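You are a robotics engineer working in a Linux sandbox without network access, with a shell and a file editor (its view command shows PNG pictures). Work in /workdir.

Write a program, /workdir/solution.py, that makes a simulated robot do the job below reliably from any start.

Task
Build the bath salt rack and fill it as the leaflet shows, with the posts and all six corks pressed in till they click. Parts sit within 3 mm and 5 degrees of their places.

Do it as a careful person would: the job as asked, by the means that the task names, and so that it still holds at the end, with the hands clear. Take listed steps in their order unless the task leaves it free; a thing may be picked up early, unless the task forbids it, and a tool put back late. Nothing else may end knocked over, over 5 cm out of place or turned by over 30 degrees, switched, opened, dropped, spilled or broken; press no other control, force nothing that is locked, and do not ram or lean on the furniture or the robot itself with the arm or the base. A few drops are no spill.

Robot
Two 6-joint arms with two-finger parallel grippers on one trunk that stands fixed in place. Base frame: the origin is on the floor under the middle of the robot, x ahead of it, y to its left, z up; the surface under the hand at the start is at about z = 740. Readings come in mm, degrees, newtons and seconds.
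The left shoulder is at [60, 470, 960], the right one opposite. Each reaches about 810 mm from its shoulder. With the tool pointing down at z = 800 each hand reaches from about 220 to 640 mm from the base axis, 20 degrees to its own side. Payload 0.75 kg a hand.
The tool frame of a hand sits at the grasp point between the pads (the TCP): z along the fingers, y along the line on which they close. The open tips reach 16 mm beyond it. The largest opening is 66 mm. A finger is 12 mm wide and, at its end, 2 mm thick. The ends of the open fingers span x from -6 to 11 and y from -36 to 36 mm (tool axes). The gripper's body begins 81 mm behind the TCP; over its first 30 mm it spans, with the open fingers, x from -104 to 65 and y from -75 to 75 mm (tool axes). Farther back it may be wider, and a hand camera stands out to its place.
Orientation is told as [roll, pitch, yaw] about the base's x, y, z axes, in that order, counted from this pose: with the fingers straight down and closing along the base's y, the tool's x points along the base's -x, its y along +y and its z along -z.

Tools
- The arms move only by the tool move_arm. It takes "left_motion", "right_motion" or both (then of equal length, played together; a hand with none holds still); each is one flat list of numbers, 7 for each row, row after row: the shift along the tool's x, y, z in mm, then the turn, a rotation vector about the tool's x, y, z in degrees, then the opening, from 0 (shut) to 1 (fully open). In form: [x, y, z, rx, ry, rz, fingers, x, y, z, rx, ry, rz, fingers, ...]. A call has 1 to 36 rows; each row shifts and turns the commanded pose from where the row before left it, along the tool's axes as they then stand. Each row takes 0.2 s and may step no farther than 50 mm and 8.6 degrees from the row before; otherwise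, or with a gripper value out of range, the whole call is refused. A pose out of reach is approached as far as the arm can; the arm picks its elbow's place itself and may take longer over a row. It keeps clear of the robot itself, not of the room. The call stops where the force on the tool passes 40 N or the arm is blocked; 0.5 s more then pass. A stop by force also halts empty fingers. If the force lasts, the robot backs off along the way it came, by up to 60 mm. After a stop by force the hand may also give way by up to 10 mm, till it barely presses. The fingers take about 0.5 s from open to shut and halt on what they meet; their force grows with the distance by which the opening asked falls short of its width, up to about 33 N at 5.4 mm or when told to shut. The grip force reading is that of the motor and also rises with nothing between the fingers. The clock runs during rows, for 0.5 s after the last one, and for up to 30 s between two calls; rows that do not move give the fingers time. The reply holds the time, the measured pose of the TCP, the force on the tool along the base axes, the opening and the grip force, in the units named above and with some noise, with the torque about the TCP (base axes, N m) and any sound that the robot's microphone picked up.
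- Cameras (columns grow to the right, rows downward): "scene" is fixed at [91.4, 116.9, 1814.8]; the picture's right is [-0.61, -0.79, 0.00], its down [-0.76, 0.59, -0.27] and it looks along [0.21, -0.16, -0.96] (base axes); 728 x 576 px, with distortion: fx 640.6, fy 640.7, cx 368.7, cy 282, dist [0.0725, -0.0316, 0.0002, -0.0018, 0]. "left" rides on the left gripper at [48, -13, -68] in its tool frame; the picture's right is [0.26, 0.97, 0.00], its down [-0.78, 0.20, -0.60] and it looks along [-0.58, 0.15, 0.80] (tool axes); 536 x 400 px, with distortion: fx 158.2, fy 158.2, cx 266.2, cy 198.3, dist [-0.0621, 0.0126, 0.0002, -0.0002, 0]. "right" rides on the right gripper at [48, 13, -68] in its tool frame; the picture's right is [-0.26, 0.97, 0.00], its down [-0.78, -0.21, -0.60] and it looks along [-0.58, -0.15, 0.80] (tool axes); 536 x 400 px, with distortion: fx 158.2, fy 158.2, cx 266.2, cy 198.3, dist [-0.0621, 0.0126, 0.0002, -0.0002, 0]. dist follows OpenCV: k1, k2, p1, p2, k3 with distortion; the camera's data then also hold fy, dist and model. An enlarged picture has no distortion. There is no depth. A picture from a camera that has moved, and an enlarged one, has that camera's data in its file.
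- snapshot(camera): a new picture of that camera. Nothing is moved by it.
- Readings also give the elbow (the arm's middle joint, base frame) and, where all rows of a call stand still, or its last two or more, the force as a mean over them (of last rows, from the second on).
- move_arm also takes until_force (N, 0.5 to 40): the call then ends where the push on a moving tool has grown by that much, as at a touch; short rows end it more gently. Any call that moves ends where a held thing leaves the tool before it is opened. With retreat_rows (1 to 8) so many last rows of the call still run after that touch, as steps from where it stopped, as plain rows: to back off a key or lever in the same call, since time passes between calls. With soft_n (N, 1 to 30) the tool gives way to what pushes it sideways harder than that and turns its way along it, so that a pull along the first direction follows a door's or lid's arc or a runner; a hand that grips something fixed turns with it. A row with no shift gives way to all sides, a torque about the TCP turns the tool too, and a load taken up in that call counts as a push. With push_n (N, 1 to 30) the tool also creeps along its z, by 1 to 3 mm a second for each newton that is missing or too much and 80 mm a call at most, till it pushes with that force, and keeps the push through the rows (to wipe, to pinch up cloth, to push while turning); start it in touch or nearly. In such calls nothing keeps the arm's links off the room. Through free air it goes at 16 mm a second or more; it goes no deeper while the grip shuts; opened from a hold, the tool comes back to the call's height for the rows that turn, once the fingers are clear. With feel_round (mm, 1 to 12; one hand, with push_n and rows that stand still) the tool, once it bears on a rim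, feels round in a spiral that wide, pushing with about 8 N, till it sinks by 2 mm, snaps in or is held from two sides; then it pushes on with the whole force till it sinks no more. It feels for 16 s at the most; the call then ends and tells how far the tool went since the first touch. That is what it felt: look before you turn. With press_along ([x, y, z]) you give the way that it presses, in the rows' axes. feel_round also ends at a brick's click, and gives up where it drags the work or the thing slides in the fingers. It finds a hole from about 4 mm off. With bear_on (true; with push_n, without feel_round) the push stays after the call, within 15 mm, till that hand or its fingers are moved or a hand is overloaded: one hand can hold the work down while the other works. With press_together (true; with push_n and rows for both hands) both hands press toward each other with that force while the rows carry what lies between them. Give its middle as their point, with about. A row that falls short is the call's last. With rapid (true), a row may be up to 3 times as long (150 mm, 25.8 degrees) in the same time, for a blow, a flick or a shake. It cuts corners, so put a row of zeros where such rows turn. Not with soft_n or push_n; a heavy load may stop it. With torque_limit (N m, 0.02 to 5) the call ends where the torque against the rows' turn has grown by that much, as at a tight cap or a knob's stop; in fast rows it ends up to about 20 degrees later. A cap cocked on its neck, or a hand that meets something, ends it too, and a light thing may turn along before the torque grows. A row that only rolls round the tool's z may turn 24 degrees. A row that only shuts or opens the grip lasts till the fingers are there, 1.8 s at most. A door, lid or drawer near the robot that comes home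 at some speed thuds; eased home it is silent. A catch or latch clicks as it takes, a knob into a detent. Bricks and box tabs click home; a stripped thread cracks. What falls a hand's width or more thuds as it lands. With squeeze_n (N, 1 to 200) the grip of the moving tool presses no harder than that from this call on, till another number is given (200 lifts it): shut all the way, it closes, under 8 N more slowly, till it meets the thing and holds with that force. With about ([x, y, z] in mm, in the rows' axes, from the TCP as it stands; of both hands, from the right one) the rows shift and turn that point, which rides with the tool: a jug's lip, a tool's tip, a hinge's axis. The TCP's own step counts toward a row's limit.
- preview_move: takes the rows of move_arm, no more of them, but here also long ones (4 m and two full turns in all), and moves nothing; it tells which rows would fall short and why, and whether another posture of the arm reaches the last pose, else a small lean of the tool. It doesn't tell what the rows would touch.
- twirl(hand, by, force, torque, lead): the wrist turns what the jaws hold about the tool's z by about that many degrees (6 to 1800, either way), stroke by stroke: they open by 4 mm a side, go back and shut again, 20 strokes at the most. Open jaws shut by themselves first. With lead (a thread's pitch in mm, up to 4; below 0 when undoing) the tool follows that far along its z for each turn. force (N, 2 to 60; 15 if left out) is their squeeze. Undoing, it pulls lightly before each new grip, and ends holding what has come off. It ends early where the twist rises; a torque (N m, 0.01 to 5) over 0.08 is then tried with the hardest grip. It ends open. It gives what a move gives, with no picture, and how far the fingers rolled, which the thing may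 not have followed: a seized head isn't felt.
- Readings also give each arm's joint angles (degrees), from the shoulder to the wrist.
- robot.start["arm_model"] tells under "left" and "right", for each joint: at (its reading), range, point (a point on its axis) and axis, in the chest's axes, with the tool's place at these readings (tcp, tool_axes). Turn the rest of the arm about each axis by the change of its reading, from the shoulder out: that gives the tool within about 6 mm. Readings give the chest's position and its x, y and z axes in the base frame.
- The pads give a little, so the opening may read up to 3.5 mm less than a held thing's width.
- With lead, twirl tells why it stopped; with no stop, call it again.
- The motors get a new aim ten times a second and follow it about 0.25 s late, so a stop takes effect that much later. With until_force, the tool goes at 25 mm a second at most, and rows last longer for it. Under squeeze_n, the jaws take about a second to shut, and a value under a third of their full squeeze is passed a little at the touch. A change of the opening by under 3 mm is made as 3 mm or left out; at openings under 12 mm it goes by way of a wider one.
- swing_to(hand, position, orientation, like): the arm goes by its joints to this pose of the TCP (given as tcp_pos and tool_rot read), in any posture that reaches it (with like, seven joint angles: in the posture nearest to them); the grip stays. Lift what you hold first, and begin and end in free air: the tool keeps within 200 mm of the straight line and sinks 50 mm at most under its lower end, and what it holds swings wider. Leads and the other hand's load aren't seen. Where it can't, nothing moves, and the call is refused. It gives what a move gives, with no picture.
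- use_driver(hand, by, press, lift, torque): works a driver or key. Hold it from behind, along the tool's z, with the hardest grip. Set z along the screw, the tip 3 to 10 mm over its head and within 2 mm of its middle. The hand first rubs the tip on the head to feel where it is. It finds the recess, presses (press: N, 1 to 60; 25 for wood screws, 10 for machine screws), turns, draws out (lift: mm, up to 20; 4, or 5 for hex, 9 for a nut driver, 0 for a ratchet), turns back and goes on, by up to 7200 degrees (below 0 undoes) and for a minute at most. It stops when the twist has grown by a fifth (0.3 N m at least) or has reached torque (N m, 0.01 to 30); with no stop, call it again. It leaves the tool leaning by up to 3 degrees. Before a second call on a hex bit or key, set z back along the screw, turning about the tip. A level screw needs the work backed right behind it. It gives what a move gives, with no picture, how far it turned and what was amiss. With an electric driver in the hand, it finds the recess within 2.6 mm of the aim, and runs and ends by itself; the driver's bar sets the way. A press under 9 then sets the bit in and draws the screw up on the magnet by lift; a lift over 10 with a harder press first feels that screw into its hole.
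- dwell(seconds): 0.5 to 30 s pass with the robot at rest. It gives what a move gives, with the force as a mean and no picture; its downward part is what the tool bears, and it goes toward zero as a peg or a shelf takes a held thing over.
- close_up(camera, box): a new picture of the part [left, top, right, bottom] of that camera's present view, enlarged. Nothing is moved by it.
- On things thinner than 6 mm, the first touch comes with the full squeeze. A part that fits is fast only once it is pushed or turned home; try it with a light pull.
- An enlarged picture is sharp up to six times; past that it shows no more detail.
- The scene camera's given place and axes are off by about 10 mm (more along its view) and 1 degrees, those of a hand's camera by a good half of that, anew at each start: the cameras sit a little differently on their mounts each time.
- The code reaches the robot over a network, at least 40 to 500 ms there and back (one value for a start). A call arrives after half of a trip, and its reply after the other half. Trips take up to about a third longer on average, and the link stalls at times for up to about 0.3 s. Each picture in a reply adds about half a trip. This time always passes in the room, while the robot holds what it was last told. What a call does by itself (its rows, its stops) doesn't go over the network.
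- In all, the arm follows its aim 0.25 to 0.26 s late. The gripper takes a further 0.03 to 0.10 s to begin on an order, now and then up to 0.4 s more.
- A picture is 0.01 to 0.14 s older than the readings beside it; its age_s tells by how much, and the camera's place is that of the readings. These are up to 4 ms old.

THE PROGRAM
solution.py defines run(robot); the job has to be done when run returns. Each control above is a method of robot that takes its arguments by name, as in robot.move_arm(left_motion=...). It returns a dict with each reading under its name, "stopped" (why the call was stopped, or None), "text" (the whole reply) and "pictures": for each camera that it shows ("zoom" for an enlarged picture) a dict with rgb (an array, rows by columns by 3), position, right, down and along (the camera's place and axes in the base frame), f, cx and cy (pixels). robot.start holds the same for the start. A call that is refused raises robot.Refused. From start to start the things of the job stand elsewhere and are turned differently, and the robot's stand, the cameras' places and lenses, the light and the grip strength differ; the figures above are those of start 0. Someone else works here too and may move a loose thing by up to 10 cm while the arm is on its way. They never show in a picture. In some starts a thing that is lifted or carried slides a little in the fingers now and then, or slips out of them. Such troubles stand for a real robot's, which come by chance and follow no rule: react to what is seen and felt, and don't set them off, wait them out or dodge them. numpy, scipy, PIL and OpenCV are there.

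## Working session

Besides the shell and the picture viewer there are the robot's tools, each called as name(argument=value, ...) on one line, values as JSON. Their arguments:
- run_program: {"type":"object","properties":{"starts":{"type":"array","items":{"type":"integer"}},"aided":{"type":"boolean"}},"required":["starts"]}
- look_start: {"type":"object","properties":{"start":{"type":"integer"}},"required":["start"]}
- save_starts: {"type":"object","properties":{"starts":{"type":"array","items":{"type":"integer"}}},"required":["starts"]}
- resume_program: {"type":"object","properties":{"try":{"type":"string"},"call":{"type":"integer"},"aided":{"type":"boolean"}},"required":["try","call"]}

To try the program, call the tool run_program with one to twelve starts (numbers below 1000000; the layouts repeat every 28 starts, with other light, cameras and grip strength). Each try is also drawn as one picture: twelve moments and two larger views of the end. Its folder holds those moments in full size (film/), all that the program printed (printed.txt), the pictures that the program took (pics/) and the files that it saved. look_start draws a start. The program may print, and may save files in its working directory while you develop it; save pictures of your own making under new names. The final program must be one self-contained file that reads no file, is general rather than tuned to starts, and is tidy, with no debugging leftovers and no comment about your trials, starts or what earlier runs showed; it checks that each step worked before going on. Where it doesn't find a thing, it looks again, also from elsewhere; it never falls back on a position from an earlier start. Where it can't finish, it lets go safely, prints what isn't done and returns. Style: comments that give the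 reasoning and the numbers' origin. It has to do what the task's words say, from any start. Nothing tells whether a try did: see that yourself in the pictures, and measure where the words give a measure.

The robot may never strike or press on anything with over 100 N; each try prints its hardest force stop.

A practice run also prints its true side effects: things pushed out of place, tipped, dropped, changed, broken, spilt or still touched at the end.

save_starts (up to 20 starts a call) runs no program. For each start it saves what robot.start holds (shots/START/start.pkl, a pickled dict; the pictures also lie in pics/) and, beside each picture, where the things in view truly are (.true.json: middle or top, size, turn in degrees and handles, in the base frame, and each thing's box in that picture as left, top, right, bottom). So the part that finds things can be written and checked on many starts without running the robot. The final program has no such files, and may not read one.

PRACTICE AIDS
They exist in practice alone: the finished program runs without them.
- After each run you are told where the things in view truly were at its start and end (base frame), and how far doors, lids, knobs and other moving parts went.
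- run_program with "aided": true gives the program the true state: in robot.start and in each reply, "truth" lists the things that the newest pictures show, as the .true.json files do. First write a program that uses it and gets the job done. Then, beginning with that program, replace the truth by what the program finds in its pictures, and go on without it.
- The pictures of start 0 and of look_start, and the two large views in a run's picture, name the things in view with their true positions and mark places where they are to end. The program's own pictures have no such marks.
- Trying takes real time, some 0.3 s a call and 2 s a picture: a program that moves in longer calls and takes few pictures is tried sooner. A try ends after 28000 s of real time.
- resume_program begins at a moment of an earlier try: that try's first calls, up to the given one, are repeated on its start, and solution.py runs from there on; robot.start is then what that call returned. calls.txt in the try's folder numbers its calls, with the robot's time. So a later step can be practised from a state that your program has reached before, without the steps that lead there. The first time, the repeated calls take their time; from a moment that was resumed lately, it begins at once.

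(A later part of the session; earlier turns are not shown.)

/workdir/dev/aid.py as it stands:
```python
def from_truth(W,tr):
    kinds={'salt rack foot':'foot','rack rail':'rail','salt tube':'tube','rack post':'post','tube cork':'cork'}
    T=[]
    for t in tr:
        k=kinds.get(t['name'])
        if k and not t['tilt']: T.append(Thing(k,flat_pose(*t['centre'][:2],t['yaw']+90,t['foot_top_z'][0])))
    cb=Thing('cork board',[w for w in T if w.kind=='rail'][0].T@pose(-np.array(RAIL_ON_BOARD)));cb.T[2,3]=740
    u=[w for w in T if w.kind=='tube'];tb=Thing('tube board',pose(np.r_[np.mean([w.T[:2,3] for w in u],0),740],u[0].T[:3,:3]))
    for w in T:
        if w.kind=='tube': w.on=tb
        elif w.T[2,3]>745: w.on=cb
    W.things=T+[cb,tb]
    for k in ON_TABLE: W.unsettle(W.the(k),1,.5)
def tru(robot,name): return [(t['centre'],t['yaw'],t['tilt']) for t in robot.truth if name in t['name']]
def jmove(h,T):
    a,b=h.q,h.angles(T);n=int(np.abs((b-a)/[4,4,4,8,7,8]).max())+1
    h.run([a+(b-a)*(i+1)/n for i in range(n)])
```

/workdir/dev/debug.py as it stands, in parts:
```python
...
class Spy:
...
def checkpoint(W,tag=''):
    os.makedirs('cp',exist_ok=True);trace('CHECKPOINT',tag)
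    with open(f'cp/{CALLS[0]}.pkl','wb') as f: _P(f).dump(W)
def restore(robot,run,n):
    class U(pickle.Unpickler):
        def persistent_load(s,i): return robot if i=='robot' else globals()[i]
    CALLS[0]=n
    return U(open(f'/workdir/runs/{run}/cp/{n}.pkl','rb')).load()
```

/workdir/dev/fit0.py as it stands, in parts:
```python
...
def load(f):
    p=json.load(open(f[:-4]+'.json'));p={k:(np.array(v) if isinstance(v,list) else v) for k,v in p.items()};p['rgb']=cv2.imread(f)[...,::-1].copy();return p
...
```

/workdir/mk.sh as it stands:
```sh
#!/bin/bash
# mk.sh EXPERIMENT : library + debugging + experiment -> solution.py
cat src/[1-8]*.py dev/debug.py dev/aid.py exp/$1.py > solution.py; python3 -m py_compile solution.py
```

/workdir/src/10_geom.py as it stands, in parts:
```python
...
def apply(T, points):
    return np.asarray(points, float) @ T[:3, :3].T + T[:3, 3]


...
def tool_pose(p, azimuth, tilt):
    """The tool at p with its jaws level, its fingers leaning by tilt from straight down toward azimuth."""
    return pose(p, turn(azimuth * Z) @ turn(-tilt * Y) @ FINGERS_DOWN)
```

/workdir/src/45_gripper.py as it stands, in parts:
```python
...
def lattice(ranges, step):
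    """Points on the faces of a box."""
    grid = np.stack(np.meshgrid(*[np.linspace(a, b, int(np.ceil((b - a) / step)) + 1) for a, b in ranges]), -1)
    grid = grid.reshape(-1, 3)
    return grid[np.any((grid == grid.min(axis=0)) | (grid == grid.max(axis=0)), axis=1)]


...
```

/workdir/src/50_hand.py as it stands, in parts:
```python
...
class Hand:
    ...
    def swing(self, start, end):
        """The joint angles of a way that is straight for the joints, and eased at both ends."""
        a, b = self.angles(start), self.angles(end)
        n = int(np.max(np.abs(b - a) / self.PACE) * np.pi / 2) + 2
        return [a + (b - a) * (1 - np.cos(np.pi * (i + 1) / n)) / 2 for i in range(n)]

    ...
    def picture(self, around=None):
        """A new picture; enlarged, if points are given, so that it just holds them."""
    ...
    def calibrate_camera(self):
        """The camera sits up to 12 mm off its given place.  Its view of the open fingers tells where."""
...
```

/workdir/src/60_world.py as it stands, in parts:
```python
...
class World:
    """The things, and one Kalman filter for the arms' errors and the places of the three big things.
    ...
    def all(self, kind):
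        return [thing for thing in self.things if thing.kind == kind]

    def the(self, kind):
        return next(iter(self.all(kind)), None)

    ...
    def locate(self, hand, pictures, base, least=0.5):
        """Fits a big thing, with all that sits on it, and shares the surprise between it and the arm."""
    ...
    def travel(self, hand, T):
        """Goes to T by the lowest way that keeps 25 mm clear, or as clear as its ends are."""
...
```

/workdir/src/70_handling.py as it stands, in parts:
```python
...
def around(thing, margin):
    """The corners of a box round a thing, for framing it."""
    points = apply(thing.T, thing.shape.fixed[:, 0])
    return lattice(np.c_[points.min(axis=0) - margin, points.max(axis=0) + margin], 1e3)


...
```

View /workdir/runs/014_start24/film.png

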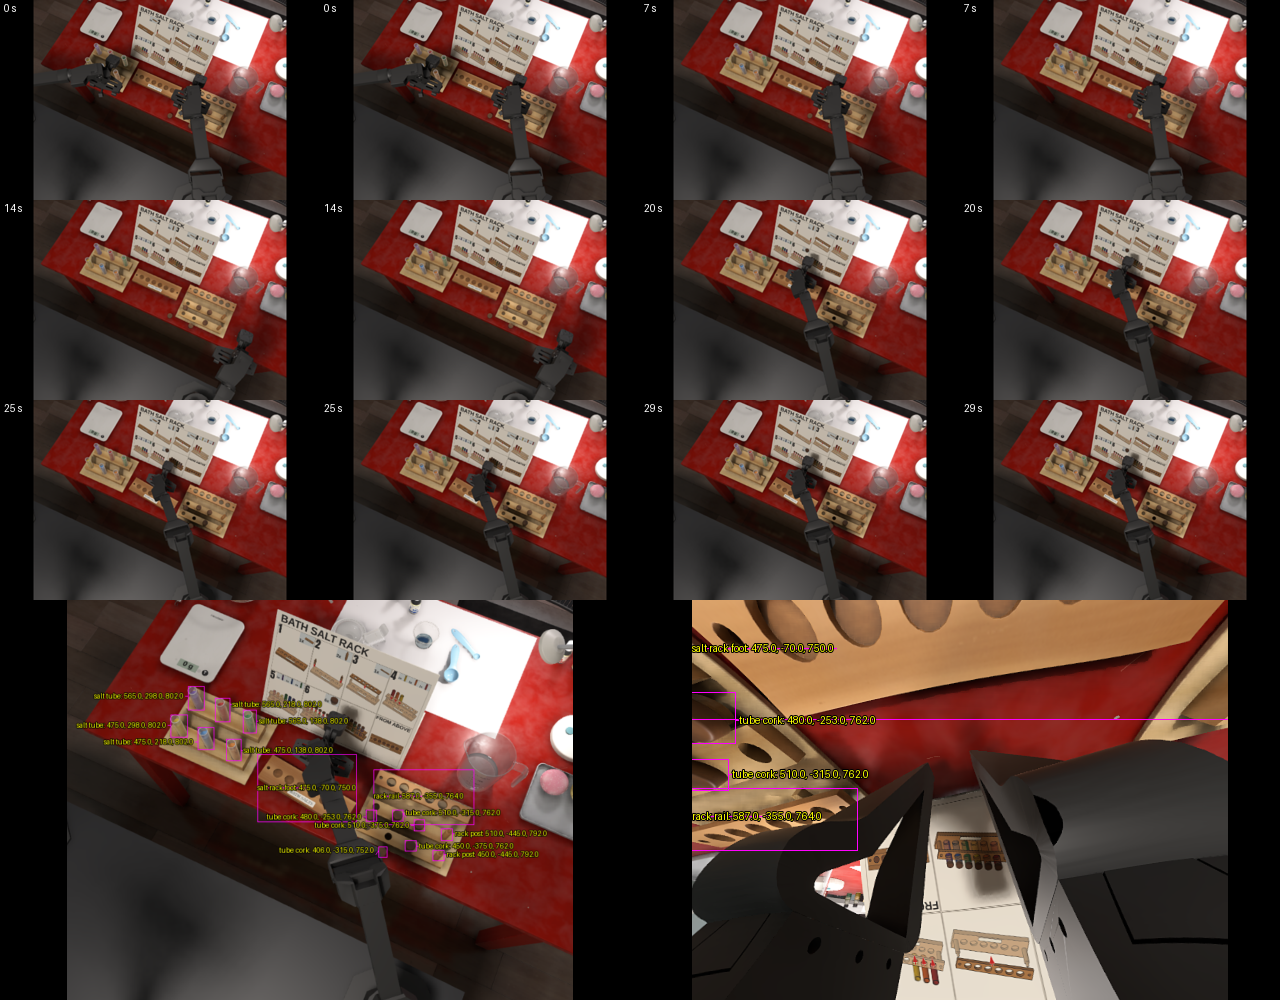

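```bash
cd /workdir
python3 - <<'E'
import pickle,numpy as np
P=np.array([[*pickle.load(open(f'/workdir/shots/{s}/start.pkl','rb'))[k+'_tcp_pos']] for s in range(28) for k in('left','right')]).reshape(28,6)
print(P.min(0),P.max(0))
E
cat > exp/e11.py <<'E'
def run(robot):
    robot=Spy(robot);W=World(robot);from_truth(W,robot.truth);R,L=W.right,W.left
    cb,tb=W.the('cork board'),W.the('tube board');out={'truth':robot.truth}
    def keep(h,name,p): out[name]=dict(rgb=p.rgb.astype(np.uint8),T=p.T,focal=p.focal,centre=p.centre,dist=p.dist,blind=p.blind>.5,q=h.q,tool=h.T)
    for h,b in ((L,tb),(R,cb)):
        h.run(h.swing(h.T,tool_pose([370,h.sign*180,1060],0,-3)));h.calibrate_camera()
        p=h.picture();keep(h,h.side+'0',p);W.locate(h,[p],b)
        if h is L:
            W.travel(h,tool_pose([b.T[0,3]-130,b.T[1,3]-30,960],0,10))
            p=h.picture(np.concatenate([around(t,25) for t in W.all('tube')]));W.locate(h,[p],b);keep(h,'tubes',p)
            W.travel(h,tool_pose([260,500,1040],0,0))
        else:
            box=lattice([(-150,140),(-150,200),(0,25)],1e3)
            for i,(x,y,az,tilt) in enumerate(((-25,25,0,-14),(-110,-10,10,5))):
                W.travel(h,tool_pose([b.T[0,3]+x,b.T[1,3]+y,990],az,tilt))
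                p=h.picture(apply(b.T,box));W.locate(h,[p],b);keep(h,f'corks{i}',p)
    out['things']=[(t.kind,t.T) for t in W.things]
    pickle.dump(out,open('sv.pkl','wb'))
E
./mk.sh e11
```

```text
[ 269.3  -26.2  952.7  266.4 -464.1  979.9] [ 352.2  138.1 1081.1  462.5 -101.6 1079.9]
```

run_program(starts=[1,2,3,8,10,13,14,19,20,22,26,9], aided=true)

```text
start 1: the program crashed; ended at 0 s after 1 calls; force stops 0; side effects: none; picture: runs/015_start1/film.png
truly, at the start (base frame, mm): salt rack foot middle [421.0, -59.0, 750.0], turned -91.0 degrees; rack rail middle [437.0, -355.0, 764.0], turned -90.0 degrees; salt tube middle [400.0, 253.0, 802.0], turned -89.0 degrees; salt tube middle [311.0, 171.0, 802.0], turned -89.0 degrees; salt tube middle [308.0, 331.0, 802.0], turned -89.0 degrees; salt tube middle [401.0, 173.0, 802.0], turned -89.0 degrees; salt tube middle [310.0, 251.0, 802.0], turned -89.0 degrees; salt tube middle [398.0, 333.0, 802.0], turned -89.0 degrees; rack post middle [300.0, -445.0, 792.0], turned -90.0 degrees; rack post middle [360.0, -445.0, 792.0], turned -90.0 degrees; tube cork middle [257.0, -419.0, 752.0], turned 53.0 degrees; tube cork middle [255.0, -343.0, 752.0], turned -15.0 degrees; tube cork middle [300.0, -375.0, 762.0], turned -90.0 degrees; tube cork middle [256.0, -233.0, 752.0], turned 64.0 degrees; tube cork middle [335.0, -191.0, 752.0], turned 21.0 degrees; tube cork middle [360.0, -375.0, 762.0], turned -90.0 degrees
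truly, at the end (base frame, mm): salt rack foot middle [421.0, -59.0, 750.0], turned -91.0 degrees; rack rail middle [437.0, -355.0, 764.0], turned -90.0 degrees; salt tube middle [400.0, 253.0, 802.0], turned -89.0 degrees; salt tube middle [311.0, 171.0, 802.0], turned -89.0 degrees; salt tube middle [308.0, 331.0, 802.0], turned -89.0 degrees; salt tube middle [401.0, 173.0, 802.0], turned -89.0 degrees; salt tube middle [310.0, 251.0, 802.0], turned -89.0 degrees; salt tube middle [398.0, 333.0, 802.0], turned -89.0 degrees; rack post middle [300.0, -445.0, 792.0], turned -90.0 degrees; rack post middle [360.0, -445.0, 792.0], turned -90.0 degrees; tube cork middle [257.0, -419.0, 752.0], turned 53.0 degrees; tube cork middle [255.0, -343.0, 752.0], turned -15.0 degrees; tube cork middle [300.0, -375.0, 762.0], turned -90.0 degrees; tube cork middle [256.0, -233.0, 752.0], turned 64.0 degrees; tube cork middle [335.0, -191.0, 752.0], turned 21.0 degrees; tube cork middle [360.0, -375.0, 762.0], turned -90.0 degrees
Traceback (most recent call last):
  File "solution.py", line 1277, in run
    h.run(h.swing(h.T,tool_pose([370,h.sign*180,1060],0,-3)));h.calibrate_camera()
    ~~~~~^^^^^^^^^^^^^^^^^^^^^^^^^^^^^^^^^^^^^^^^^^^^^^^^^^^^
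  File "solution.py", line 698, in run
    self.aim(aims + [aims[-1]] * 2 + [path[-1]])
    ~~~~~~~~^^^^^^^^^^^^^^^^^^^^^^^^^^^^^^^^^^^^
  File "solution.py", line 688, in aim
    self._play([self.link.forward(q + self.sag) for q in aims])
    ~~~~~~~~~~^^^^^^^^^^^^^^^^^^^^^^^^^^^^^^^^^^^^^^^^^^^^^^^^^
  File "solution.py", line 679, in _play
    reply = self.robot.move_arm(**{self.side + '_motion': flat})
  File "solution.py", line 1232, in f
    CALLS[0]+=1;x=getattr(s.r,n)(**k)
                  ~~~~~~~~~~~~~~^^^^^
Refused: 1.0015151515151515 is not a number from 0 to 1

start 2: the program ran to its end; ended at 27 s after 15 calls; force stops 0; side effects: none; picture: runs/015_start2/film.png
truly, at the start (base frame, mm): salt rack foot middle [366.0, -118.0, 750.0], turned -91.0 degrees; rack rail middle [437.0, -405.0, 764.0], turned -90.0 degrees; salt tube middle [399.0, 169.0, 802.0], turned -92.0 degrees; salt tube middle [306.0, 93.0, 802.0], turned -92.0 degrees; salt tube middle [312.0, 253.0, 802.0], turned -92.0 degrees; salt tube middle [396.0, 89.0, 802.0], turned -92.0 degrees; salt tube middle [309.0, 173.0, 802.0], turned -92.0 degrees; salt tube middle [402.0, 249.0, 802.0], turned -92.0 degrees; rack post middle [300.0, -495.0, 792.0], turned -90.0 degrees; rack post middle [360.0, -495.0, 792.0], turned -90.0 degrees; tube cork middle [290.0, -255.0, 752.0], turned 39.0 degrees; tube cork middle [257.0, -342.0, 752.0], turned 125.0 degrees; tube cork middle [300.0, -425.0, 762.0], turned -90.0 degrees; tube cork middle [360.0, -305.0, 762.0], turned -90.0 degrees; tube cork middle [404.0, -355.0, 760.0], turned -92.0 degrees; tube cork middle [259.0, -471.0, 752.0], turned -40.0 degrees
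truly, at the end (base frame, mm): salt rack foot middle [366.0, -118.0, 750.0], turned -91.0 degrees; rack rail middle [437.0, -405.0, 764.0], turned -90.0 degrees; salt tube middle [399.0, 169.0, 802.0], turned -92.0 degrees; salt tube middle [306.0, 93.0, 802.0], turned -92.0 degrees; salt tube middle [312.0, 253.0, 802.0], turned -92.0 degrees; salt tube middle [396.0, 89.0, 802.0], turned -92.0 degrees; salt tube middle [309.0, 173.0, 802.0], turned -92.0 degrees; salt tube middle [402.0, 249.0, 802.0], turned -92.0 degrees; rack post middle [300.0, -495.0, 792.0], turned -90.0 degrees; rack post middle [360.0, -495.0, 792.0], turned -90.0 degrees; tube cork middle [290.0, -255.0, 752.0], turned 39.0 degrees; tube cork middle [257.0, -342.0, 752.0], turned 125.0 degrees; tube cork middle [300.0, -425.0, 762.0], turned -90.0 degrees; tube cork middle [360.0, -305.0, 762.0], turned -90.0 degrees; tube cork middle [404.0, -355.0, 760.0], turned -92.0 degrees; tube cork middle [259.0, -471.0, 752.0], turned -40.0 degrees

start 3: the program ran to its end; ended at 27 s after 15 calls; force stops 0; side effects: none; picture: runs/015_start3/film.png
truly, at the start (base frame, mm): salt rack foot middle [376.0, -10.0, 750.0], turned 89.0 degrees; rack rail middle [437.0, -305.0, 764.0], turned -90.0 degrees; salt tube middle [408.0, 277.0, 802.0], turned -87.0 degrees; salt tube middle [322.0, 192.0, 802.0], turned -87.0 degrees; salt tube middle [314.0, 352.0, 802.0], turned -87.0 degrees; salt tube middle [412.0, 197.0, 802.0], turned -87.0 degrees; salt tube middle [318.0, 272.0, 802.0], turned -87.0 degrees; salt tube middle [404.0, 357.0, 802.0], turned -87.0 degrees; rack post middle [300.0, -395.0, 792.0], turned -90.0 degrees; rack post middle [360.0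, -395.0, 792.0], turned -90.0 degrees; tube cork middle [300.0, -205.0, 762.0], turned -90.0 degrees; tube cork middle [242.0, -327.0, 753.0], turned 88.0 degrees; tube cork middle [280.0, -145.0, 752.0], turned 37.0 degrees; tube cork middle [389.0, -253.0, 761.0], turned 1.0 degrees; tube cork middle [256.0, -232.0, 752.0], turned 66.0 degrees; tube cork middle [360.0, -325.0, 762.0], turned -90.0 degrees
truly, at the end (base frame, mm): salt rack foot middle [376.0, -10.0, 750.0], turned 89.0 degrees; rack rail middle [437.0, -305.0, 764.0], turned -90.0 degrees; salt tube middle [408.0, 277.0, 802.0], turned -87.0 degrees; salt tube middle [322.0, 192.0, 802.0], turned -87.0 degrees; salt tube middle [314.0, 352.0, 802.0], turned -87.0 degrees; salt tube middle [412.0, 197.0, 802.0], turned -87.0 degrees; salt tube middle [318.0, 272.0, 802.0], turned -87.0 degrees; salt tube middle [404.0, 357.0, 802.0], turned -87.0 degrees; rack post middle [300.0, -395.0, 792.0], turned -90.0 degrees; rack post middle [360.0, -395.0, 792.0], turned -90.0 degrees; tube cork middle [300.0, -205.0, 762.0], turned -90.0 degrees; tube cork middle [242.0, -327.0, 753.0], turned 88.0 degrees; tube cork middle [280.0, -145.0, 752.0], turned 37.0 degrees; tube cork middle [389.0, -253.0, 761.0], turned 1.0 degrees; tube cork middle [256.0, -232.0, 752.0], turned 66.0 degrees; tube cork middle [360.0, -325.0, 762.0], turned -90.0 degrees

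start 8: the program ran to its end; ended at 26 s after 15 calls; force stops 0; side effects: none; picture: runs/015_start8/film.png
truly, at the start (base frame, mm): salt rack foot middle [549.0, -40.0, 750.0], turned -88.0 degrees; rack rail middle [587.0, -355.0, 764.0], turned -90.0 degrees; salt tube middle [558.0, 246.0, 802.0], turned -89.0 degrees; salt tube middle [470.0, 164.0, 802.0], turned -89.0 degrees; salt tube middle [466.0, 324.0, 802.0], turned -89.0 degrees; salt tube middle [560.0, 166.0, 802.0], turned -89.0 degrees; salt tube middle [468.0, 244.0, 802.0], turned -89.0 degrees; salt tube middle [556.0, 326.0, 802.0], turned -89.0 degrees; rack post middle [450.0, -445.0, 792.0], turned -90.0 degrees; rack post middle [510.0, -445.0, 792.0], turned -90.0 degrees; tube cork middle [409.0, -284.0, 752.0], turned -55.0 degrees; tube cork middle [407.0, -438.0, 752.0], turned -108.0 degrees; tube cork middle [414.0, -191.0, 752.0], turned -112.0 degrees; tube cork middle [510.0, -255.0, 762.0], turned -90.0 degrees; tube cork middle [636.0, -330.0, 752.0], turned 175.0 degrees; tube cork middle [554.0, -406.0, 760.0], turned 90.0 degrees
truly, at the end (base frame, mm): salt rack foot middle [549.0, -40.0, 750.0], turned -88.0 degrees; rack rail middle [587.0, -355.0, 764.0], turned -90.0 degrees; salt tube middle [558.0, 246.0, 802.0], turned -89.0 degrees; salt tube middle [470.0, 164.0, 802.0], turned -89.0 degrees; salt tube middle [466.0, 324.0, 802.0], turned -89.0 degrees; salt tube middle [560.0, 166.0, 802.0], turned -89.0 degrees; salt tube middle [468.0, 244.0, 802.0], turned -89.0 degrees; salt tube middle [556.0, 326.0, 802.0], turned -89.0 degrees; rack post middle [450.0, -445.0, 792.0], turned -90.0 degrees; rack post middle [510.0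, -445.0, 792.0], turned -90.0 degrees; tube cork middle [409.0, -284.0, 752.0], turned -55.0 degrees; tube cork middle [407.0, -438.0, 752.0], turned -108.0 degrees; tube cork middle [414.0, -191.0, 752.0], turned -112.0 degrees; tube cork middle [510.0, -255.0, 762.0], turned -90.0 degrees; tube cork middle [636.0, -330.0, 752.0], turned 175.0 degrees; tube cork middle [554.0, -406.0, 760.0], turned 90.0 degrees

start 10: the program ran to its end; ended at 24 s after 15 calls; force stops 0; side effects: none; picture: runs/015_start10/film.png
truly, at the start (base frame, mm): salt rack foot middle [496.0, -62.0, 750.0], turned -91.0 degrees; rack rail middle [537.0, -355.0, 764.0], turned -90.0 degrees; salt tube middle [491.0, 217.0, 802.0], turned -90.0 degrees; salt tube middle [401.0, 137.0, 802.0], turned -90.0 degrees; salt tube middle [402.0, 297.0, 802.0], turned -90.0 degrees; salt tube middle [491.0, 137.0, 802.0], turned -90.0 degrees; salt tube middle [401.0, 217.0, 802.0], turned -90.0 degrees; salt tube middle [492.0, 297.0, 802.0], turned -90.0 degrees; rack post middle [400.0, -445.0, 792.0], turned -90.0 degrees; rack post middle [460.0, -445.0, 792.0], turned -90.0 degrees; tube cork middle [360.0, -190.0, 753.0], turned 5.0 degrees; tube cork middle [356.0, -355.0, 752.0], turned -165.0 degrees; tube cork middle [429.0, -359.0, 761.0], turned -96.0 degrees; tube cork middle [586.0, -318.0, 752.0], turned 82.0 degrees; tube cork middle [410.0, -208.0, 752.0], turned 76.0 degrees; tube cork middle [489.0, -360.0, 761.0], turned -89.0 degrees
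truly, at the end (base frame, mm): salt rack foot middle [496.0, -62.0, 750.0], turned -91.0 degrees; rack rail middle [537.0, -355.0, 764.0], turned -90.0 degrees; salt tube middle [491.0, 217.0, 802.0], turned -90.0 degrees; salt tube middle [401.0, 137.0, 802.0], turned -90.0 degrees; salt tube middle [402.0, 297.0, 802.0], turned -90.0 degrees; salt tube middle [491.0, 137.0, 802.0], turned -90.0 degrees; salt tube middle [401.0, 217.0, 802.0], turned -90.0 degrees; salt tube middle [492.0, 297.0, 802.0], turned -90.0 degrees; rack post middle [400.0, -445.0, 792.0], turned -90.0 degrees; rack post middle [460.0, -445.0, 792.0], turned -90.0 degrees; tube cork middle [360.0, -190.0, 753.0], turned 5.0 degrees; tube cork middle [356.0, -355.0, 752.0], turned -165.0 degrees; tube cork middle [429.0, -359.0, 761.0], turned -96.0 degrees; tube cork middle [586.0, -318.0, 752.0], turned 82.0 degrees; tube cork middle [410.0, -208.0, 752.0], turned 76.0 degrees; tube cork middle [489.0, -360.0, 761.0], turned -89.0 degrees

start 13: the program crashed; ended at 0 s after 1 calls; force stops 0; side effects: none; picture: runs/015_start13/film.png
truly, at the start (base frame, mm): salt rack foot middle [379.0, -47.0, 750.0], turned -71.0 degrees; rack rail middle [437.0, -355.0, 764.0], turned -90.0 degrees; salt tube middle [415.0, 235.0, 802.0], turned -90.0 degrees; salt tube middle [325.0, 155.0, 802.0], turned -90.0 degrees; salt tube middle [325.0, 315.0, 802.0], turned -90.0 degrees; salt tube middle [415.0, 155.0, 802.0], turned -90.0 degrees; salt tube middle [325.0, 235.0, 802.0], turned -90.0 degrees; salt tube middle [415.0, 315.0, 802.0], turned -90.0 degrees; rack post middle [300.0, -445.0, 792.0], turned -90.0 degrees; rack post middle [360.0, -445.0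, 792.0], turned -90.0 degrees; tube cork middle [257.0, -348.0, 752.0], turned 175.0 degrees; tube cork middle [260.0, -246.0, 752.0], turned -92.0 degrees; tube cork middle [246.0, -435.0, 753.0], turned 150.0 degrees; tube cork middle [368.0, -175.0, 752.0], turned 44.0 degrees; tube cork middle [360.0, -315.0, 762.0], turned -90.0 degrees; tube cork middle [360.0, -375.0, 762.0], turned -90.0 degrees
truly, at the end (base frame, mm): salt rack foot middle [379.0, -47.0, 750.0], turned -71.0 degrees; rack rail middle [437.0, -355.0, 764.0], turned -90.0 degrees; salt tube middle [415.0, 235.0, 802.0], turned -90.0 degrees; salt tube middle [325.0, 155.0, 802.0], turned -90.0 degrees; salt tube middle [325.0, 315.0, 802.0], turned -90.0 degrees; salt tube middle [415.0, 155.0, 802.0], turned -90.0 degrees; salt tube middle [325.0, 235.0, 802.0], turned -90.0 degrees; salt tube middle [415.0, 315.0, 802.0], turned -90.0 degrees; rack post middle [300.0, -445.0, 792.0], turned -90.0 degrees; rack post middle [360.0, -445.0, 792.0], turned -90.0 degrees; tube cork middle [257.0, -348.0, 752.0], turned 175.0 degrees; tube cork middle [260.0, -246.0, 752.0], turned -92.0 degrees; tube cork middle [246.0, -435.0, 753.0], turned 150.0 degrees; tube cork middle [368.0, -175.0, 752.0], turned 44.0 degrees; tube cork middle [360.0, -315.0, 762.0], turned -90.0 degrees; tube cork middle [360.0, -375.0, 762.0], turned -90.0 degrees
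Traceback (most recent call last):
  File "solution.py", line 1277, in run
    h.run(h.swing(h.T,tool_pose([370,h.sign*180,1060],0,-3)));h.calibrate_camera()
    ~~~~~^^^^^^^^^^^^^^^^^^^^^^^^^^^^^^^^^^^^^^^^^^^^^^^^^^^^
  File "solution.py", line 698, in run
    self.aim(aims + [aims[-1]] * 2 + [path[-1]])
    ~~~~~~~~^^^^^^^^^^^^^^^^^^^^^^^^^^^^^^^^^^^^
  File "solution.py", line 688, in aim
    self._play([self.link.forward(q + self.sag) for q in aims])
    ~~~~~~~~~~^^^^^^^^^^^^^^^^^^^^^^^^^^^^^^^^^^^^^^^^^^^^^^^^^
  File "solution.py", line 679, in _play
    reply = self.robot.move_arm(**{self.side + '_motion': flat})
  File "solution.py", line 1232, in f
    CALLS[0]+=1;x=getattr(s.r,n)(**k)
                  ~~~~~~~~~~~~~~^^^^^
Refused: 1.0015151515151515 is not a number from 0 to 1

start 14: the program crashed; ended at 0 s after 1 calls; force stops 0; side effects: none; picture: runs/015_start14/film.png
truly, at the start (base frame, mm): salt rack foot middle [401.0, -52.0, 750.0], turned 135.0 degrees; rack rail middle [487.0, -355.0, 764.0], turned -90.0 degrees; salt tube middle [451.0, 237.0, 802.0], turned -89.0 degrees; salt tube middle [362.0, 156.0, 802.0], turned -89.0 degrees; salt tube middle [360.0, 316.0, 802.0], turned -89.0 degrees; salt tube middle [452.0, 157.0, 802.0], turned -89.0 degrees; salt tube middle [361.0, 236.0, 802.0], turned -89.0 degrees; salt tube middle [450.0, 317.0, 802.0], turned -89.0 degrees; rack post middle [350.0, -445.0, 792.0], turned -90.0 degrees; rack post middle [410.0, -445.0, 792.0], turned -90.0 degrees; tube cork middle [358.0, -194.0, 753.0], turned 0.0 degrees; tube cork middle [350.0, -315.0, 762.0], turned -90.0 degrees; tube cork middle [307.0, -378.0, 752.0], turned -145.0 degrees; tube cork middle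 [410.0, -255.0, 762.0], turned -90.0 degrees; tube cork middle [410.0, -315.0, 762.0], turned -90.0 degrees; tube cork middle [410.0, -375.0, 762.0], turned -90.0 degrees
truly, at the end (base frame, mm): salt rack foot middle [401.0, -52.0, 750.0], turned 135.0 degrees; rack rail middle [487.0, -355.0, 764.0], turned -90.0 degrees; salt tube middle [451.0, 237.0, 802.0], turned -89.0 degrees; salt tube middle [362.0, 156.0, 802.0], turned -89.0 degrees; salt tube middle [360.0, 316.0, 802.0], turned -89.0 degrees; salt tube middle [452.0, 157.0, 802.0], turned -89.0 degrees; salt tube middle [361.0, 236.0, 802.0], turned -89.0 degrees; salt tube middle [450.0, 317.0, 802.0], turned -89.0 degrees; rack post middle [350.0, -445.0, 792.0], turned -90.0 degrees; rack post middle [410.0, -445.0, 792.0], turned -90.0 degrees; tube cork middle [358.0, -194.0, 753.0], turned 0.0 degrees; tube cork middle [350.0, -315.0, 762.0], turned -90.0 degrees; tube cork middle [307.0, -378.0, 752.0], turned -145.0 degrees; tube cork middle [410.0, -255.0, 762.0], turned -90.0 degrees; tube cork middle [410.0, -315.0, 762.0], turned -90.0 degrees; tube cork middle [410.0, -375.0, 762.0], turned -90.0 degrees
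Traceback (most recent call last):
  File "solution.py", line 1277, in run
    h.run(h.swing(h.T,tool_pose([370,h.sign*180,1060],0,-3)));h.calibrate_camera()
    ~~~~~^^^^^^^^^^^^^^^^^^^^^^^^^^^^^^^^^^^^^^^^^^^^^^^^^^^^
  File "solution.py", line 698, in run
    self.aim(aims + [aims[-1]] * 2 + [path[-1]])
    ~~~~~~~~^^^^^^^^^^^^^^^^^^^^^^^^^^^^^^^^^^^^
  File "solution.py", line 688, in aim
    self._play([self.link.forward(q + self.sag) for q in aims])
    ~~~~~~~~~~^^^^^^^^^^^^^^^^^^^^^^^^^^^^^^^^^^^^^^^^^^^^^^^^^
  File "solution.py", line 679, in _play
    reply = self.robot.move_arm(**{self.side + '_motion': flat})
  File "solution.py", line 1232, in f
    CALLS[0]+=1;x=getattr(s.r,n)(**k)
                  ~~~~~~~~~~~~~~^^^^^
Refused: 1.0015151515151515 is not a number from 0 to 1

start 19: the program crashed; ended at 0 s after 1 calls; force stops 0; side effects: none; picture: runs/015_start19/film.png
truly, at the start (base frame, mm): salt rack foot middle [471.0, -65.0, 750.0], turned -92.0 degrees; rack rail middle [487.0, -355.0, 764.0], turned -90.0 degrees; salt tube middle [359.0, 141.0, 802.0], turned -88.0 degrees; salt tube middle [355.0, 301.0, 802.0], turned -88.0 degrees; salt tube middle [449.0, 143.0, 802.0], turned -88.0 degrees; salt tube middle [357.0, 221.0, 802.0], turned -88.0 degrees; salt tube middle [445.0, 303.0, 802.0], turned -88.0 degrees; rack post middle [350.0, -445.0, 792.0], turned -90.0 degrees; rack post middle [410.0, -445.0, 792.0], turned -90.0 degrees; tube cork middle [292.0, -251.0, 753.0], turned -93.0 degrees; tube cork middle [308.0, -373.0, 752.0], turned -68.0 degrees; tube cork middle [315.0, -187.0, 752.0], turned 111.0 degrees; tube cork middle [410.0, -255.0, 762.0], turned -90.0 degrees; tube cork middle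 [410.0, -315.0, 762.0], turned -90.0 degrees; tube cork middle [310.0, -423.0, 752.0], turned 172.0 degrees; cork and rail board middle [420.0, -355.0, 751.0], turned -90.0 degrees
truly, at the end (base frame, mm): salt rack foot middle [471.0, -65.0, 750.0], turned -92.0 degrees; rack rail middle [487.0, -355.0, 764.0], turned -90.0 degrees; salt tube middle [359.0, 141.0, 802.0], turned -88.0 degrees; salt tube middle [355.0, 301.0, 802.0], turned -88.0 degrees; salt tube middle [449.0, 143.0, 802.0], turned -88.0 degrees; salt tube middle [357.0, 221.0, 802.0], turned -88.0 degrees; salt tube middle [445.0, 303.0, 802.0], turned -88.0 degrees; rack post middle [350.0, -445.0, 792.0], turned -90.0 degrees; rack post middle [410.0, -445.0, 792.0], turned -90.0 degrees; tube cork middle [292.0, -251.0, 753.0], turned -93.0 degrees; tube cork middle [308.0, -373.0, 752.0], turned -68.0 degrees; tube cork middle [315.0, -187.0, 752.0], turned 111.0 degrees; tube cork middle [410.0, -255.0, 762.0], turned -90.0 degrees; tube cork middle [410.0, -315.0, 762.0], turned -90.0 degrees; tube cork middle [310.0, -423.0, 752.0], turned 172.0 degrees; cork and rail board middle [420.0, -355.0, 751.0], turned -90.0 degrees
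Traceback (most recent call last):
  File "solution.py", line 1277, in run
    h.run(h.swing(h.T,tool_pose([370,h.sign*180,1060],0,-3)));h.calibrate_camera()
    ~~~~~^^^^^^^^^^^^^^^^^^^^^^^^^^^^^^^^^^^^^^^^^^^^^^^^^^^^
  File "solution.py", line 698, in run
    self.aim(aims + [aims[-1]] * 2 + [path[-1]])
    ~~~~~~~~^^^^^^^^^^^^^^^^^^^^^^^^^^^^^^^^^^^^
  File "solution.py", line 688, in aim
    self._play([self.link.forward(q + self.sag) for q in aims])
    ~~~~~~~~~~^^^^^^^^^^^^^^^^^^^^^^^^^^^^^^^^^^^^^^^^^^^^^^^^^
  File "solution.py", line 679, in _play
    reply = self.robot.move_arm(**{self.side + '_motion': flat})
  File "solution.py", line 1232, in f
    CALLS[0]+=1;x=getattr(s.r,n)(**k)
                  ~~~~~~~~~~~~~~^^^^^
Refused: 1.0015151515151515 is not a number from 0 to 1

start 20: the program ran to its end; ended at 25 s after 15 calls; force stops 0; side effects: none; picture: runs/015_start20/film.png
truly, at the start (base frame, mm): salt rack foot middle [520.0, -19.0, 750.0], turned -63.0 degrees; rack rail middle [587.0, -305.0, 764.0], turned -90.0 degrees; salt tube middle [547.0, 282.0, 802.0], turned -90.0 degrees; salt tube middle [456.0, 203.0, 802.0], turned -90.0 degrees; salt tube middle [457.0, 363.0, 802.0], turned -90.0 degrees; salt tube middle [546.0, 202.0, 802.0], turned -90.0 degrees; salt tube middle [457.0, 283.0, 802.0], turned -90.0 degrees; salt tube middle [547.0, 362.0, 802.0], turned -90.0 degrees; rack post middle [510.0, -395.0, 792.0], turned -90.0 degrees; tube cork middle [450.0, -205.0, 762.0], turned -90.0 degrees; tube cork middle [398.0, -312.0, 752.0], turned -34.0 degrees; tube cork middle [408.0, -377.0, 752.0], turned 31.0 degrees; tube cork middle [510.0, -205.0, 762.0], turned -90.0 degrees; tube cork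 middle [510.0, -265.0, 762.0], turned -90.0 degrees; tube cork middle [510.0, -325.0, 762.0], turned -90.0 degrees; cork and rail board middle [520.0, -305.0, 751.0], turned -90.0 degrees
truly, at the end (base frame, mm): salt rack foot middle [520.0, -19.0, 750.0], turned -63.0 degrees; rack rail middle [587.0, -305.0, 764.0], turned -90.0 degrees; salt tube middle [547.0, 282.0, 802.0], turned -90.0 degrees; salt tube middle [456.0, 203.0, 802.0], turned -90.0 degrees; salt tube middle [457.0, 363.0, 802.0], turned -90.0 degrees; salt tube middle [546.0, 202.0, 802.0], turned -90.0 degrees; salt tube middle [457.0, 283.0, 802.0], turned -90.0 degrees; salt tube middle [547.0, 362.0, 802.0], turned -90.0 degrees; rack post middle [450.0, -395.0, 792.0], turned -90.0 degrees; rack post middle [510.0, -395.0, 792.0], turned -90.0 degrees; tube cork middle [450.0, -205.0, 762.0], turned -90.0 degrees; tube cork middle [398.0, -312.0, 752.0], turned -34.0 degrees; tube cork middle [408.0, -377.0, 752.0], turned 31.0 degrees; tube cork middle [510.0, -205.0, 762.0], turned -90.0 degrees; tube cork middle [510.0, -265.0, 762.0], turned -90.0 degrees; tube cork middle [510.0, -325.0, 762.0], turned -90.0 degrees

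start 22: the program ran to its end; ended at 21 s after 15 calls; force stops 0; side effects: none; picture: runs/015_start22/film.png
truly, at the start (base frame, mm): salt rack foot middle [492.0, -68.0, 750.0], turned -88.0 degrees; rack rail middle [537.0, -355.0, 764.0], turned -90.0 degrees; salt tube middle [504.0, 236.0, 802.0], turned -91.0 degrees; salt tube middle [413.0, 158.0, 802.0], turned -91.0 degrees; salt tube middle [416.0, 318.0, 802.0], turned -91.0 degrees; salt tube middle [503.0, 156.0, 802.0], turned -91.0 degrees; salt tube middle [415.0, 238.0, 802.0], turned -91.0 degrees; salt tube middle [506.0, 316.0, 802.0], turned -91.0 degrees; rack post middle [400.0, -445.0, 792.0], turned -90.0 degrees; rack post middle [460.0, -445.0, 792.0], turned -90.0 degrees; tube cork middle [406.0, -173.0, 752.0], turned -120.0 degrees; tube cork middle [400.0, -315.0, 762.0], turned -90.0 degrees; tube cork middle [460.0, -255.0, 762.0], turned 42.0 degrees; tube cork middle [354.0, -318.0, 752.0], turned -100.0 degrees; tube cork middle [460.0, -315.0, 762.0], turned -90.0 degrees; tube cork middle [357.0, -414.0, 752.0], turned 71.0 degrees
truly, at the end (base frame, mm): salt rack foot middle [492.0, -68.0, 750.0], turned -88.0 degrees; rack rail middle [537.0, -355.0, 764.0], turned -90.0 degrees; salt tube middle [504.0, 236.0, 802.0], turned -91.0 degrees; salt tube middle [413.0, 158.0, 802.0], turned -91.0 degrees; salt tube middle [416.0, 318.0, 802.0], turned -91.0 degrees; salt tube middle [503.0, 156.0, 802.0], turned -91.0 degrees; salt tube middle [415.0, 238.0, 802.0], turned -91.0 degrees; salt tube middle [506.0, 316.0, 802.0], turned -91.0 degrees; rack post middle [400.0, -445.0, 792.0], turned -90.0 degrees; rack post middle [460.0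, -445.0, 792.0], turned -90.0 degrees; tube cork middle [406.0, -173.0, 752.0], turned -120.0 degrees; tube cork middle [400.0, -315.0, 762.0], turned -90.0 degrees; tube cork middle [460.0, -255.0, 762.0], turned 42.0 degrees; tube cork middle [354.0, -318.0, 752.0], turned -100.0 degrees; tube cork middle [460.0, -315.0, 762.0], turned -90.0 degrees; tube cork middle [357.0, -414.0, 752.0], turned 71.0 degrees

start 26: the program crashed; ended at 0 s after 1 calls; force stops 0; side effects: none; picture: runs/015_start26/film.png
truly, at the start (base frame, mm): salt rack foot middle [355.0, 49.0, 750.0], turned 127.0 degrees; rack rail middle [437.0, -255.0, 764.0], turned -90.0 degrees; salt tube middle [410.0, 348.0, 802.0], turned -92.0 degrees; salt tube middle [317.0, 271.0, 802.0], turned -92.0 degrees; salt tube middle [322.0, 431.0, 802.0], turned -92.0 degrees; salt tube middle [407.0, 268.0, 802.0], turned -92.0 degrees; salt tube middle [320.0, 351.0, 802.0], turned -92.0 degrees; salt tube middle [412.0, 428.0, 802.0], turned -92.0 degrees; rack post middle [300.0, -345.0, 792.0], turned -90.0 degrees; rack post middle [360.0, -345.0, 792.0], turned -90.0 degrees; tube cork middle [278.0, -113.0, 752.0], turned -167.0 degrees; tube cork middle [300.0, -215.0, 762.0], turned -90.0 degrees; tube cork middle [259.0, -334.0, 752.0], turned 176.0 degrees; tube cork middle [257.0, -164.0, 752.0], turned 106.0 degrees; tube cork middle [389.0, -193.0, 761.0], turned 82.0 degrees; tube cork middle [360.0, -275.0, 762.0], turned -90.0 degrees
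truly, at the end (base frame, mm): salt rack foot middle [355.0, 49.0, 750.0], turned 127.0 degrees; rack rail middle [437.0, -255.0, 764.0], turned -90.0 degrees; salt tube middle [410.0, 348.0, 802.0], turned -92.0 degrees; salt tube middle [317.0, 271.0, 802.0], turned -92.0 degrees; salt tube middle [322.0, 431.0, 802.0], turned -92.0 degrees; salt tube middle [407.0, 268.0, 802.0], turned -92.0 degrees; salt tube middle [320.0, 351.0, 802.0], turned -92.0 degrees; salt tube middle [412.0, 428.0, 802.0], turned -92.0 degrees; rack post middle [300.0, -345.0, 792.0], turned -90.0 degrees; rack post middle [360.0, -345.0, 792.0], turned -90.0 degrees; tube cork middle [278.0, -113.0, 752.0], turned -167.0 degrees; tube cork middle [300.0, -215.0, 762.0], turned -90.0 degrees; tube cork middle [259.0, -334.0, 752.0], turned 176.0 degrees; tube cork middle [257.0, -164.0, 752.0], turned 106.0 degrees; tube cork middle [389.0, -193.0, 761.0], turned 82.0 degrees; tube cork middle [360.0, -275.0, 762.0], turned -90.0 degrees
Traceback (most recent call last):
  File "solution.py", line 1277, in run
    h.run(h.swing(h.T,tool_pose([370,h.sign*180,1060],0,-3)));h.calibrate_camera()
    ~~~~~^^^^^^^^^^^^^^^^^^^^^^^^^^^^^^^^^^^^^^^^^^^^^^^^^^^^
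  File "solution.py", line 698, in run
    self.aim(aims + [aims[-1]] * 2 + [path[-1]])
    ~~~~~~~~^^^^^^^^^^^^^^^^^^^^^^^^^^^^^^^^^^^^
  File "solution.py", line 688, in aim
    self._play([self.link.forward(q + self.sag) for q in aims])
    ~~~~~~~~~~^^^^^^^^^^^^^^^^^^^^^^^^^^^^^^^^^^^^^^^^^^^^^^^^^
  File "solution.py", line 679, in _play
    reply = self.robot.move_arm(**{self.side + '_motion': flat})
  File "solution.py", line 1232, in f
    CALLS[0]+=1;x=getattr(s.r,n)(**k)
                  ~~~~~~~~~~~~~~^^^^^
Refused: 1.0015151515151515 is not a number from 0 to 1

start 9: the program ran to its end; ended at 19 s after 15 calls; force stops 0; side effects: none; picture: runs/015_start9/film.png
truly, at the start (base frame, mm): salt rack foot middle [468.0, 80.0, 750.0], turned -83.0 degrees; rack rail middle [522.0, -204.0, 764.0], turned -89.0 degrees; salt tube middle [504.0, 395.0, 802.0], turned -89.0 degrees; salt tube middle [415.0, 313.0, 802.0], turned -89.0 degrees; salt tube middle [412.0, 472.0, 802.0], turned -89.0 degrees; salt tube middle [505.0, 315.0, 802.0], turned -89.0 degrees; salt tube middle [414.0, 393.0, 802.0], turned -89.0 degrees; salt tube middle [502.0, 475.0, 802.0], turned -89.0 degrees; rack post middle [387.0, -297.0, 792.0], turned -89.0 degrees; rack post middle [447.0, -296.0, 792.0], turned -89.0 degrees; tube cork middle [371.0, -61.0, 752.0], turned -54.0 degrees; tube cork middle [385.0, -167.0, 762.0], turned -89.0 degrees; tube cork middle [386.0, -227.0, 762.0], turned -89.0 degrees; tube cork middle [412.0, -120.0, 761.0], turned -75.0 degrees; tube cork middle [445.0, -166.0, 762.0], turned -89.0 degrees; tube cork middle [446.0, -226.0, 762.0], turned -89.0 degrees
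truly, at the end (base frame, mm): salt rack foot middle [468.0, 80.0, 750.0], turned -83.0 degrees; rack rail middle [522.0, -204.0, 764.0], turned -89.0 degrees; salt tube middle [504.0, 395.0, 802.0], turned -89.0 degrees; salt tube middle [415.0, 313.0, 802.0], turned -89.0 degrees; salt tube middle [412.0, 472.0, 802.0], turned -89.0 degrees; salt tube middle [505.0, 315.0, 802.0], turned -89.0 degrees; salt tube middle [414.0, 393.0, 802.0], turned -89.0 degrees; salt tube middle [502.0, 475.0, 802.0], turned -89.0 degrees; rack post middle [387.0, -297.0, 792.0], turned -89.0 degrees; rack post middle [447.0, -296.0, 792.0], turned -89.0 degrees; tube cork middle [371.0, -61.0, 752.0], turned -54.0 degrees; tube cork middle [385.0, -167.0, 762.0], turned -89.0 degrees; tube cork middle [386.0, -227.0, 762.0], turned -89.0 degrees; tube cork middle [412.0, -120.0, 761.0], turned -75.0 degrees; tube cork middle [445.0, -166.0, 762.0], turned -89.0 degrees; tube cork middle [446.0, -226.0, 762.0], turned -89.0 degrees
```

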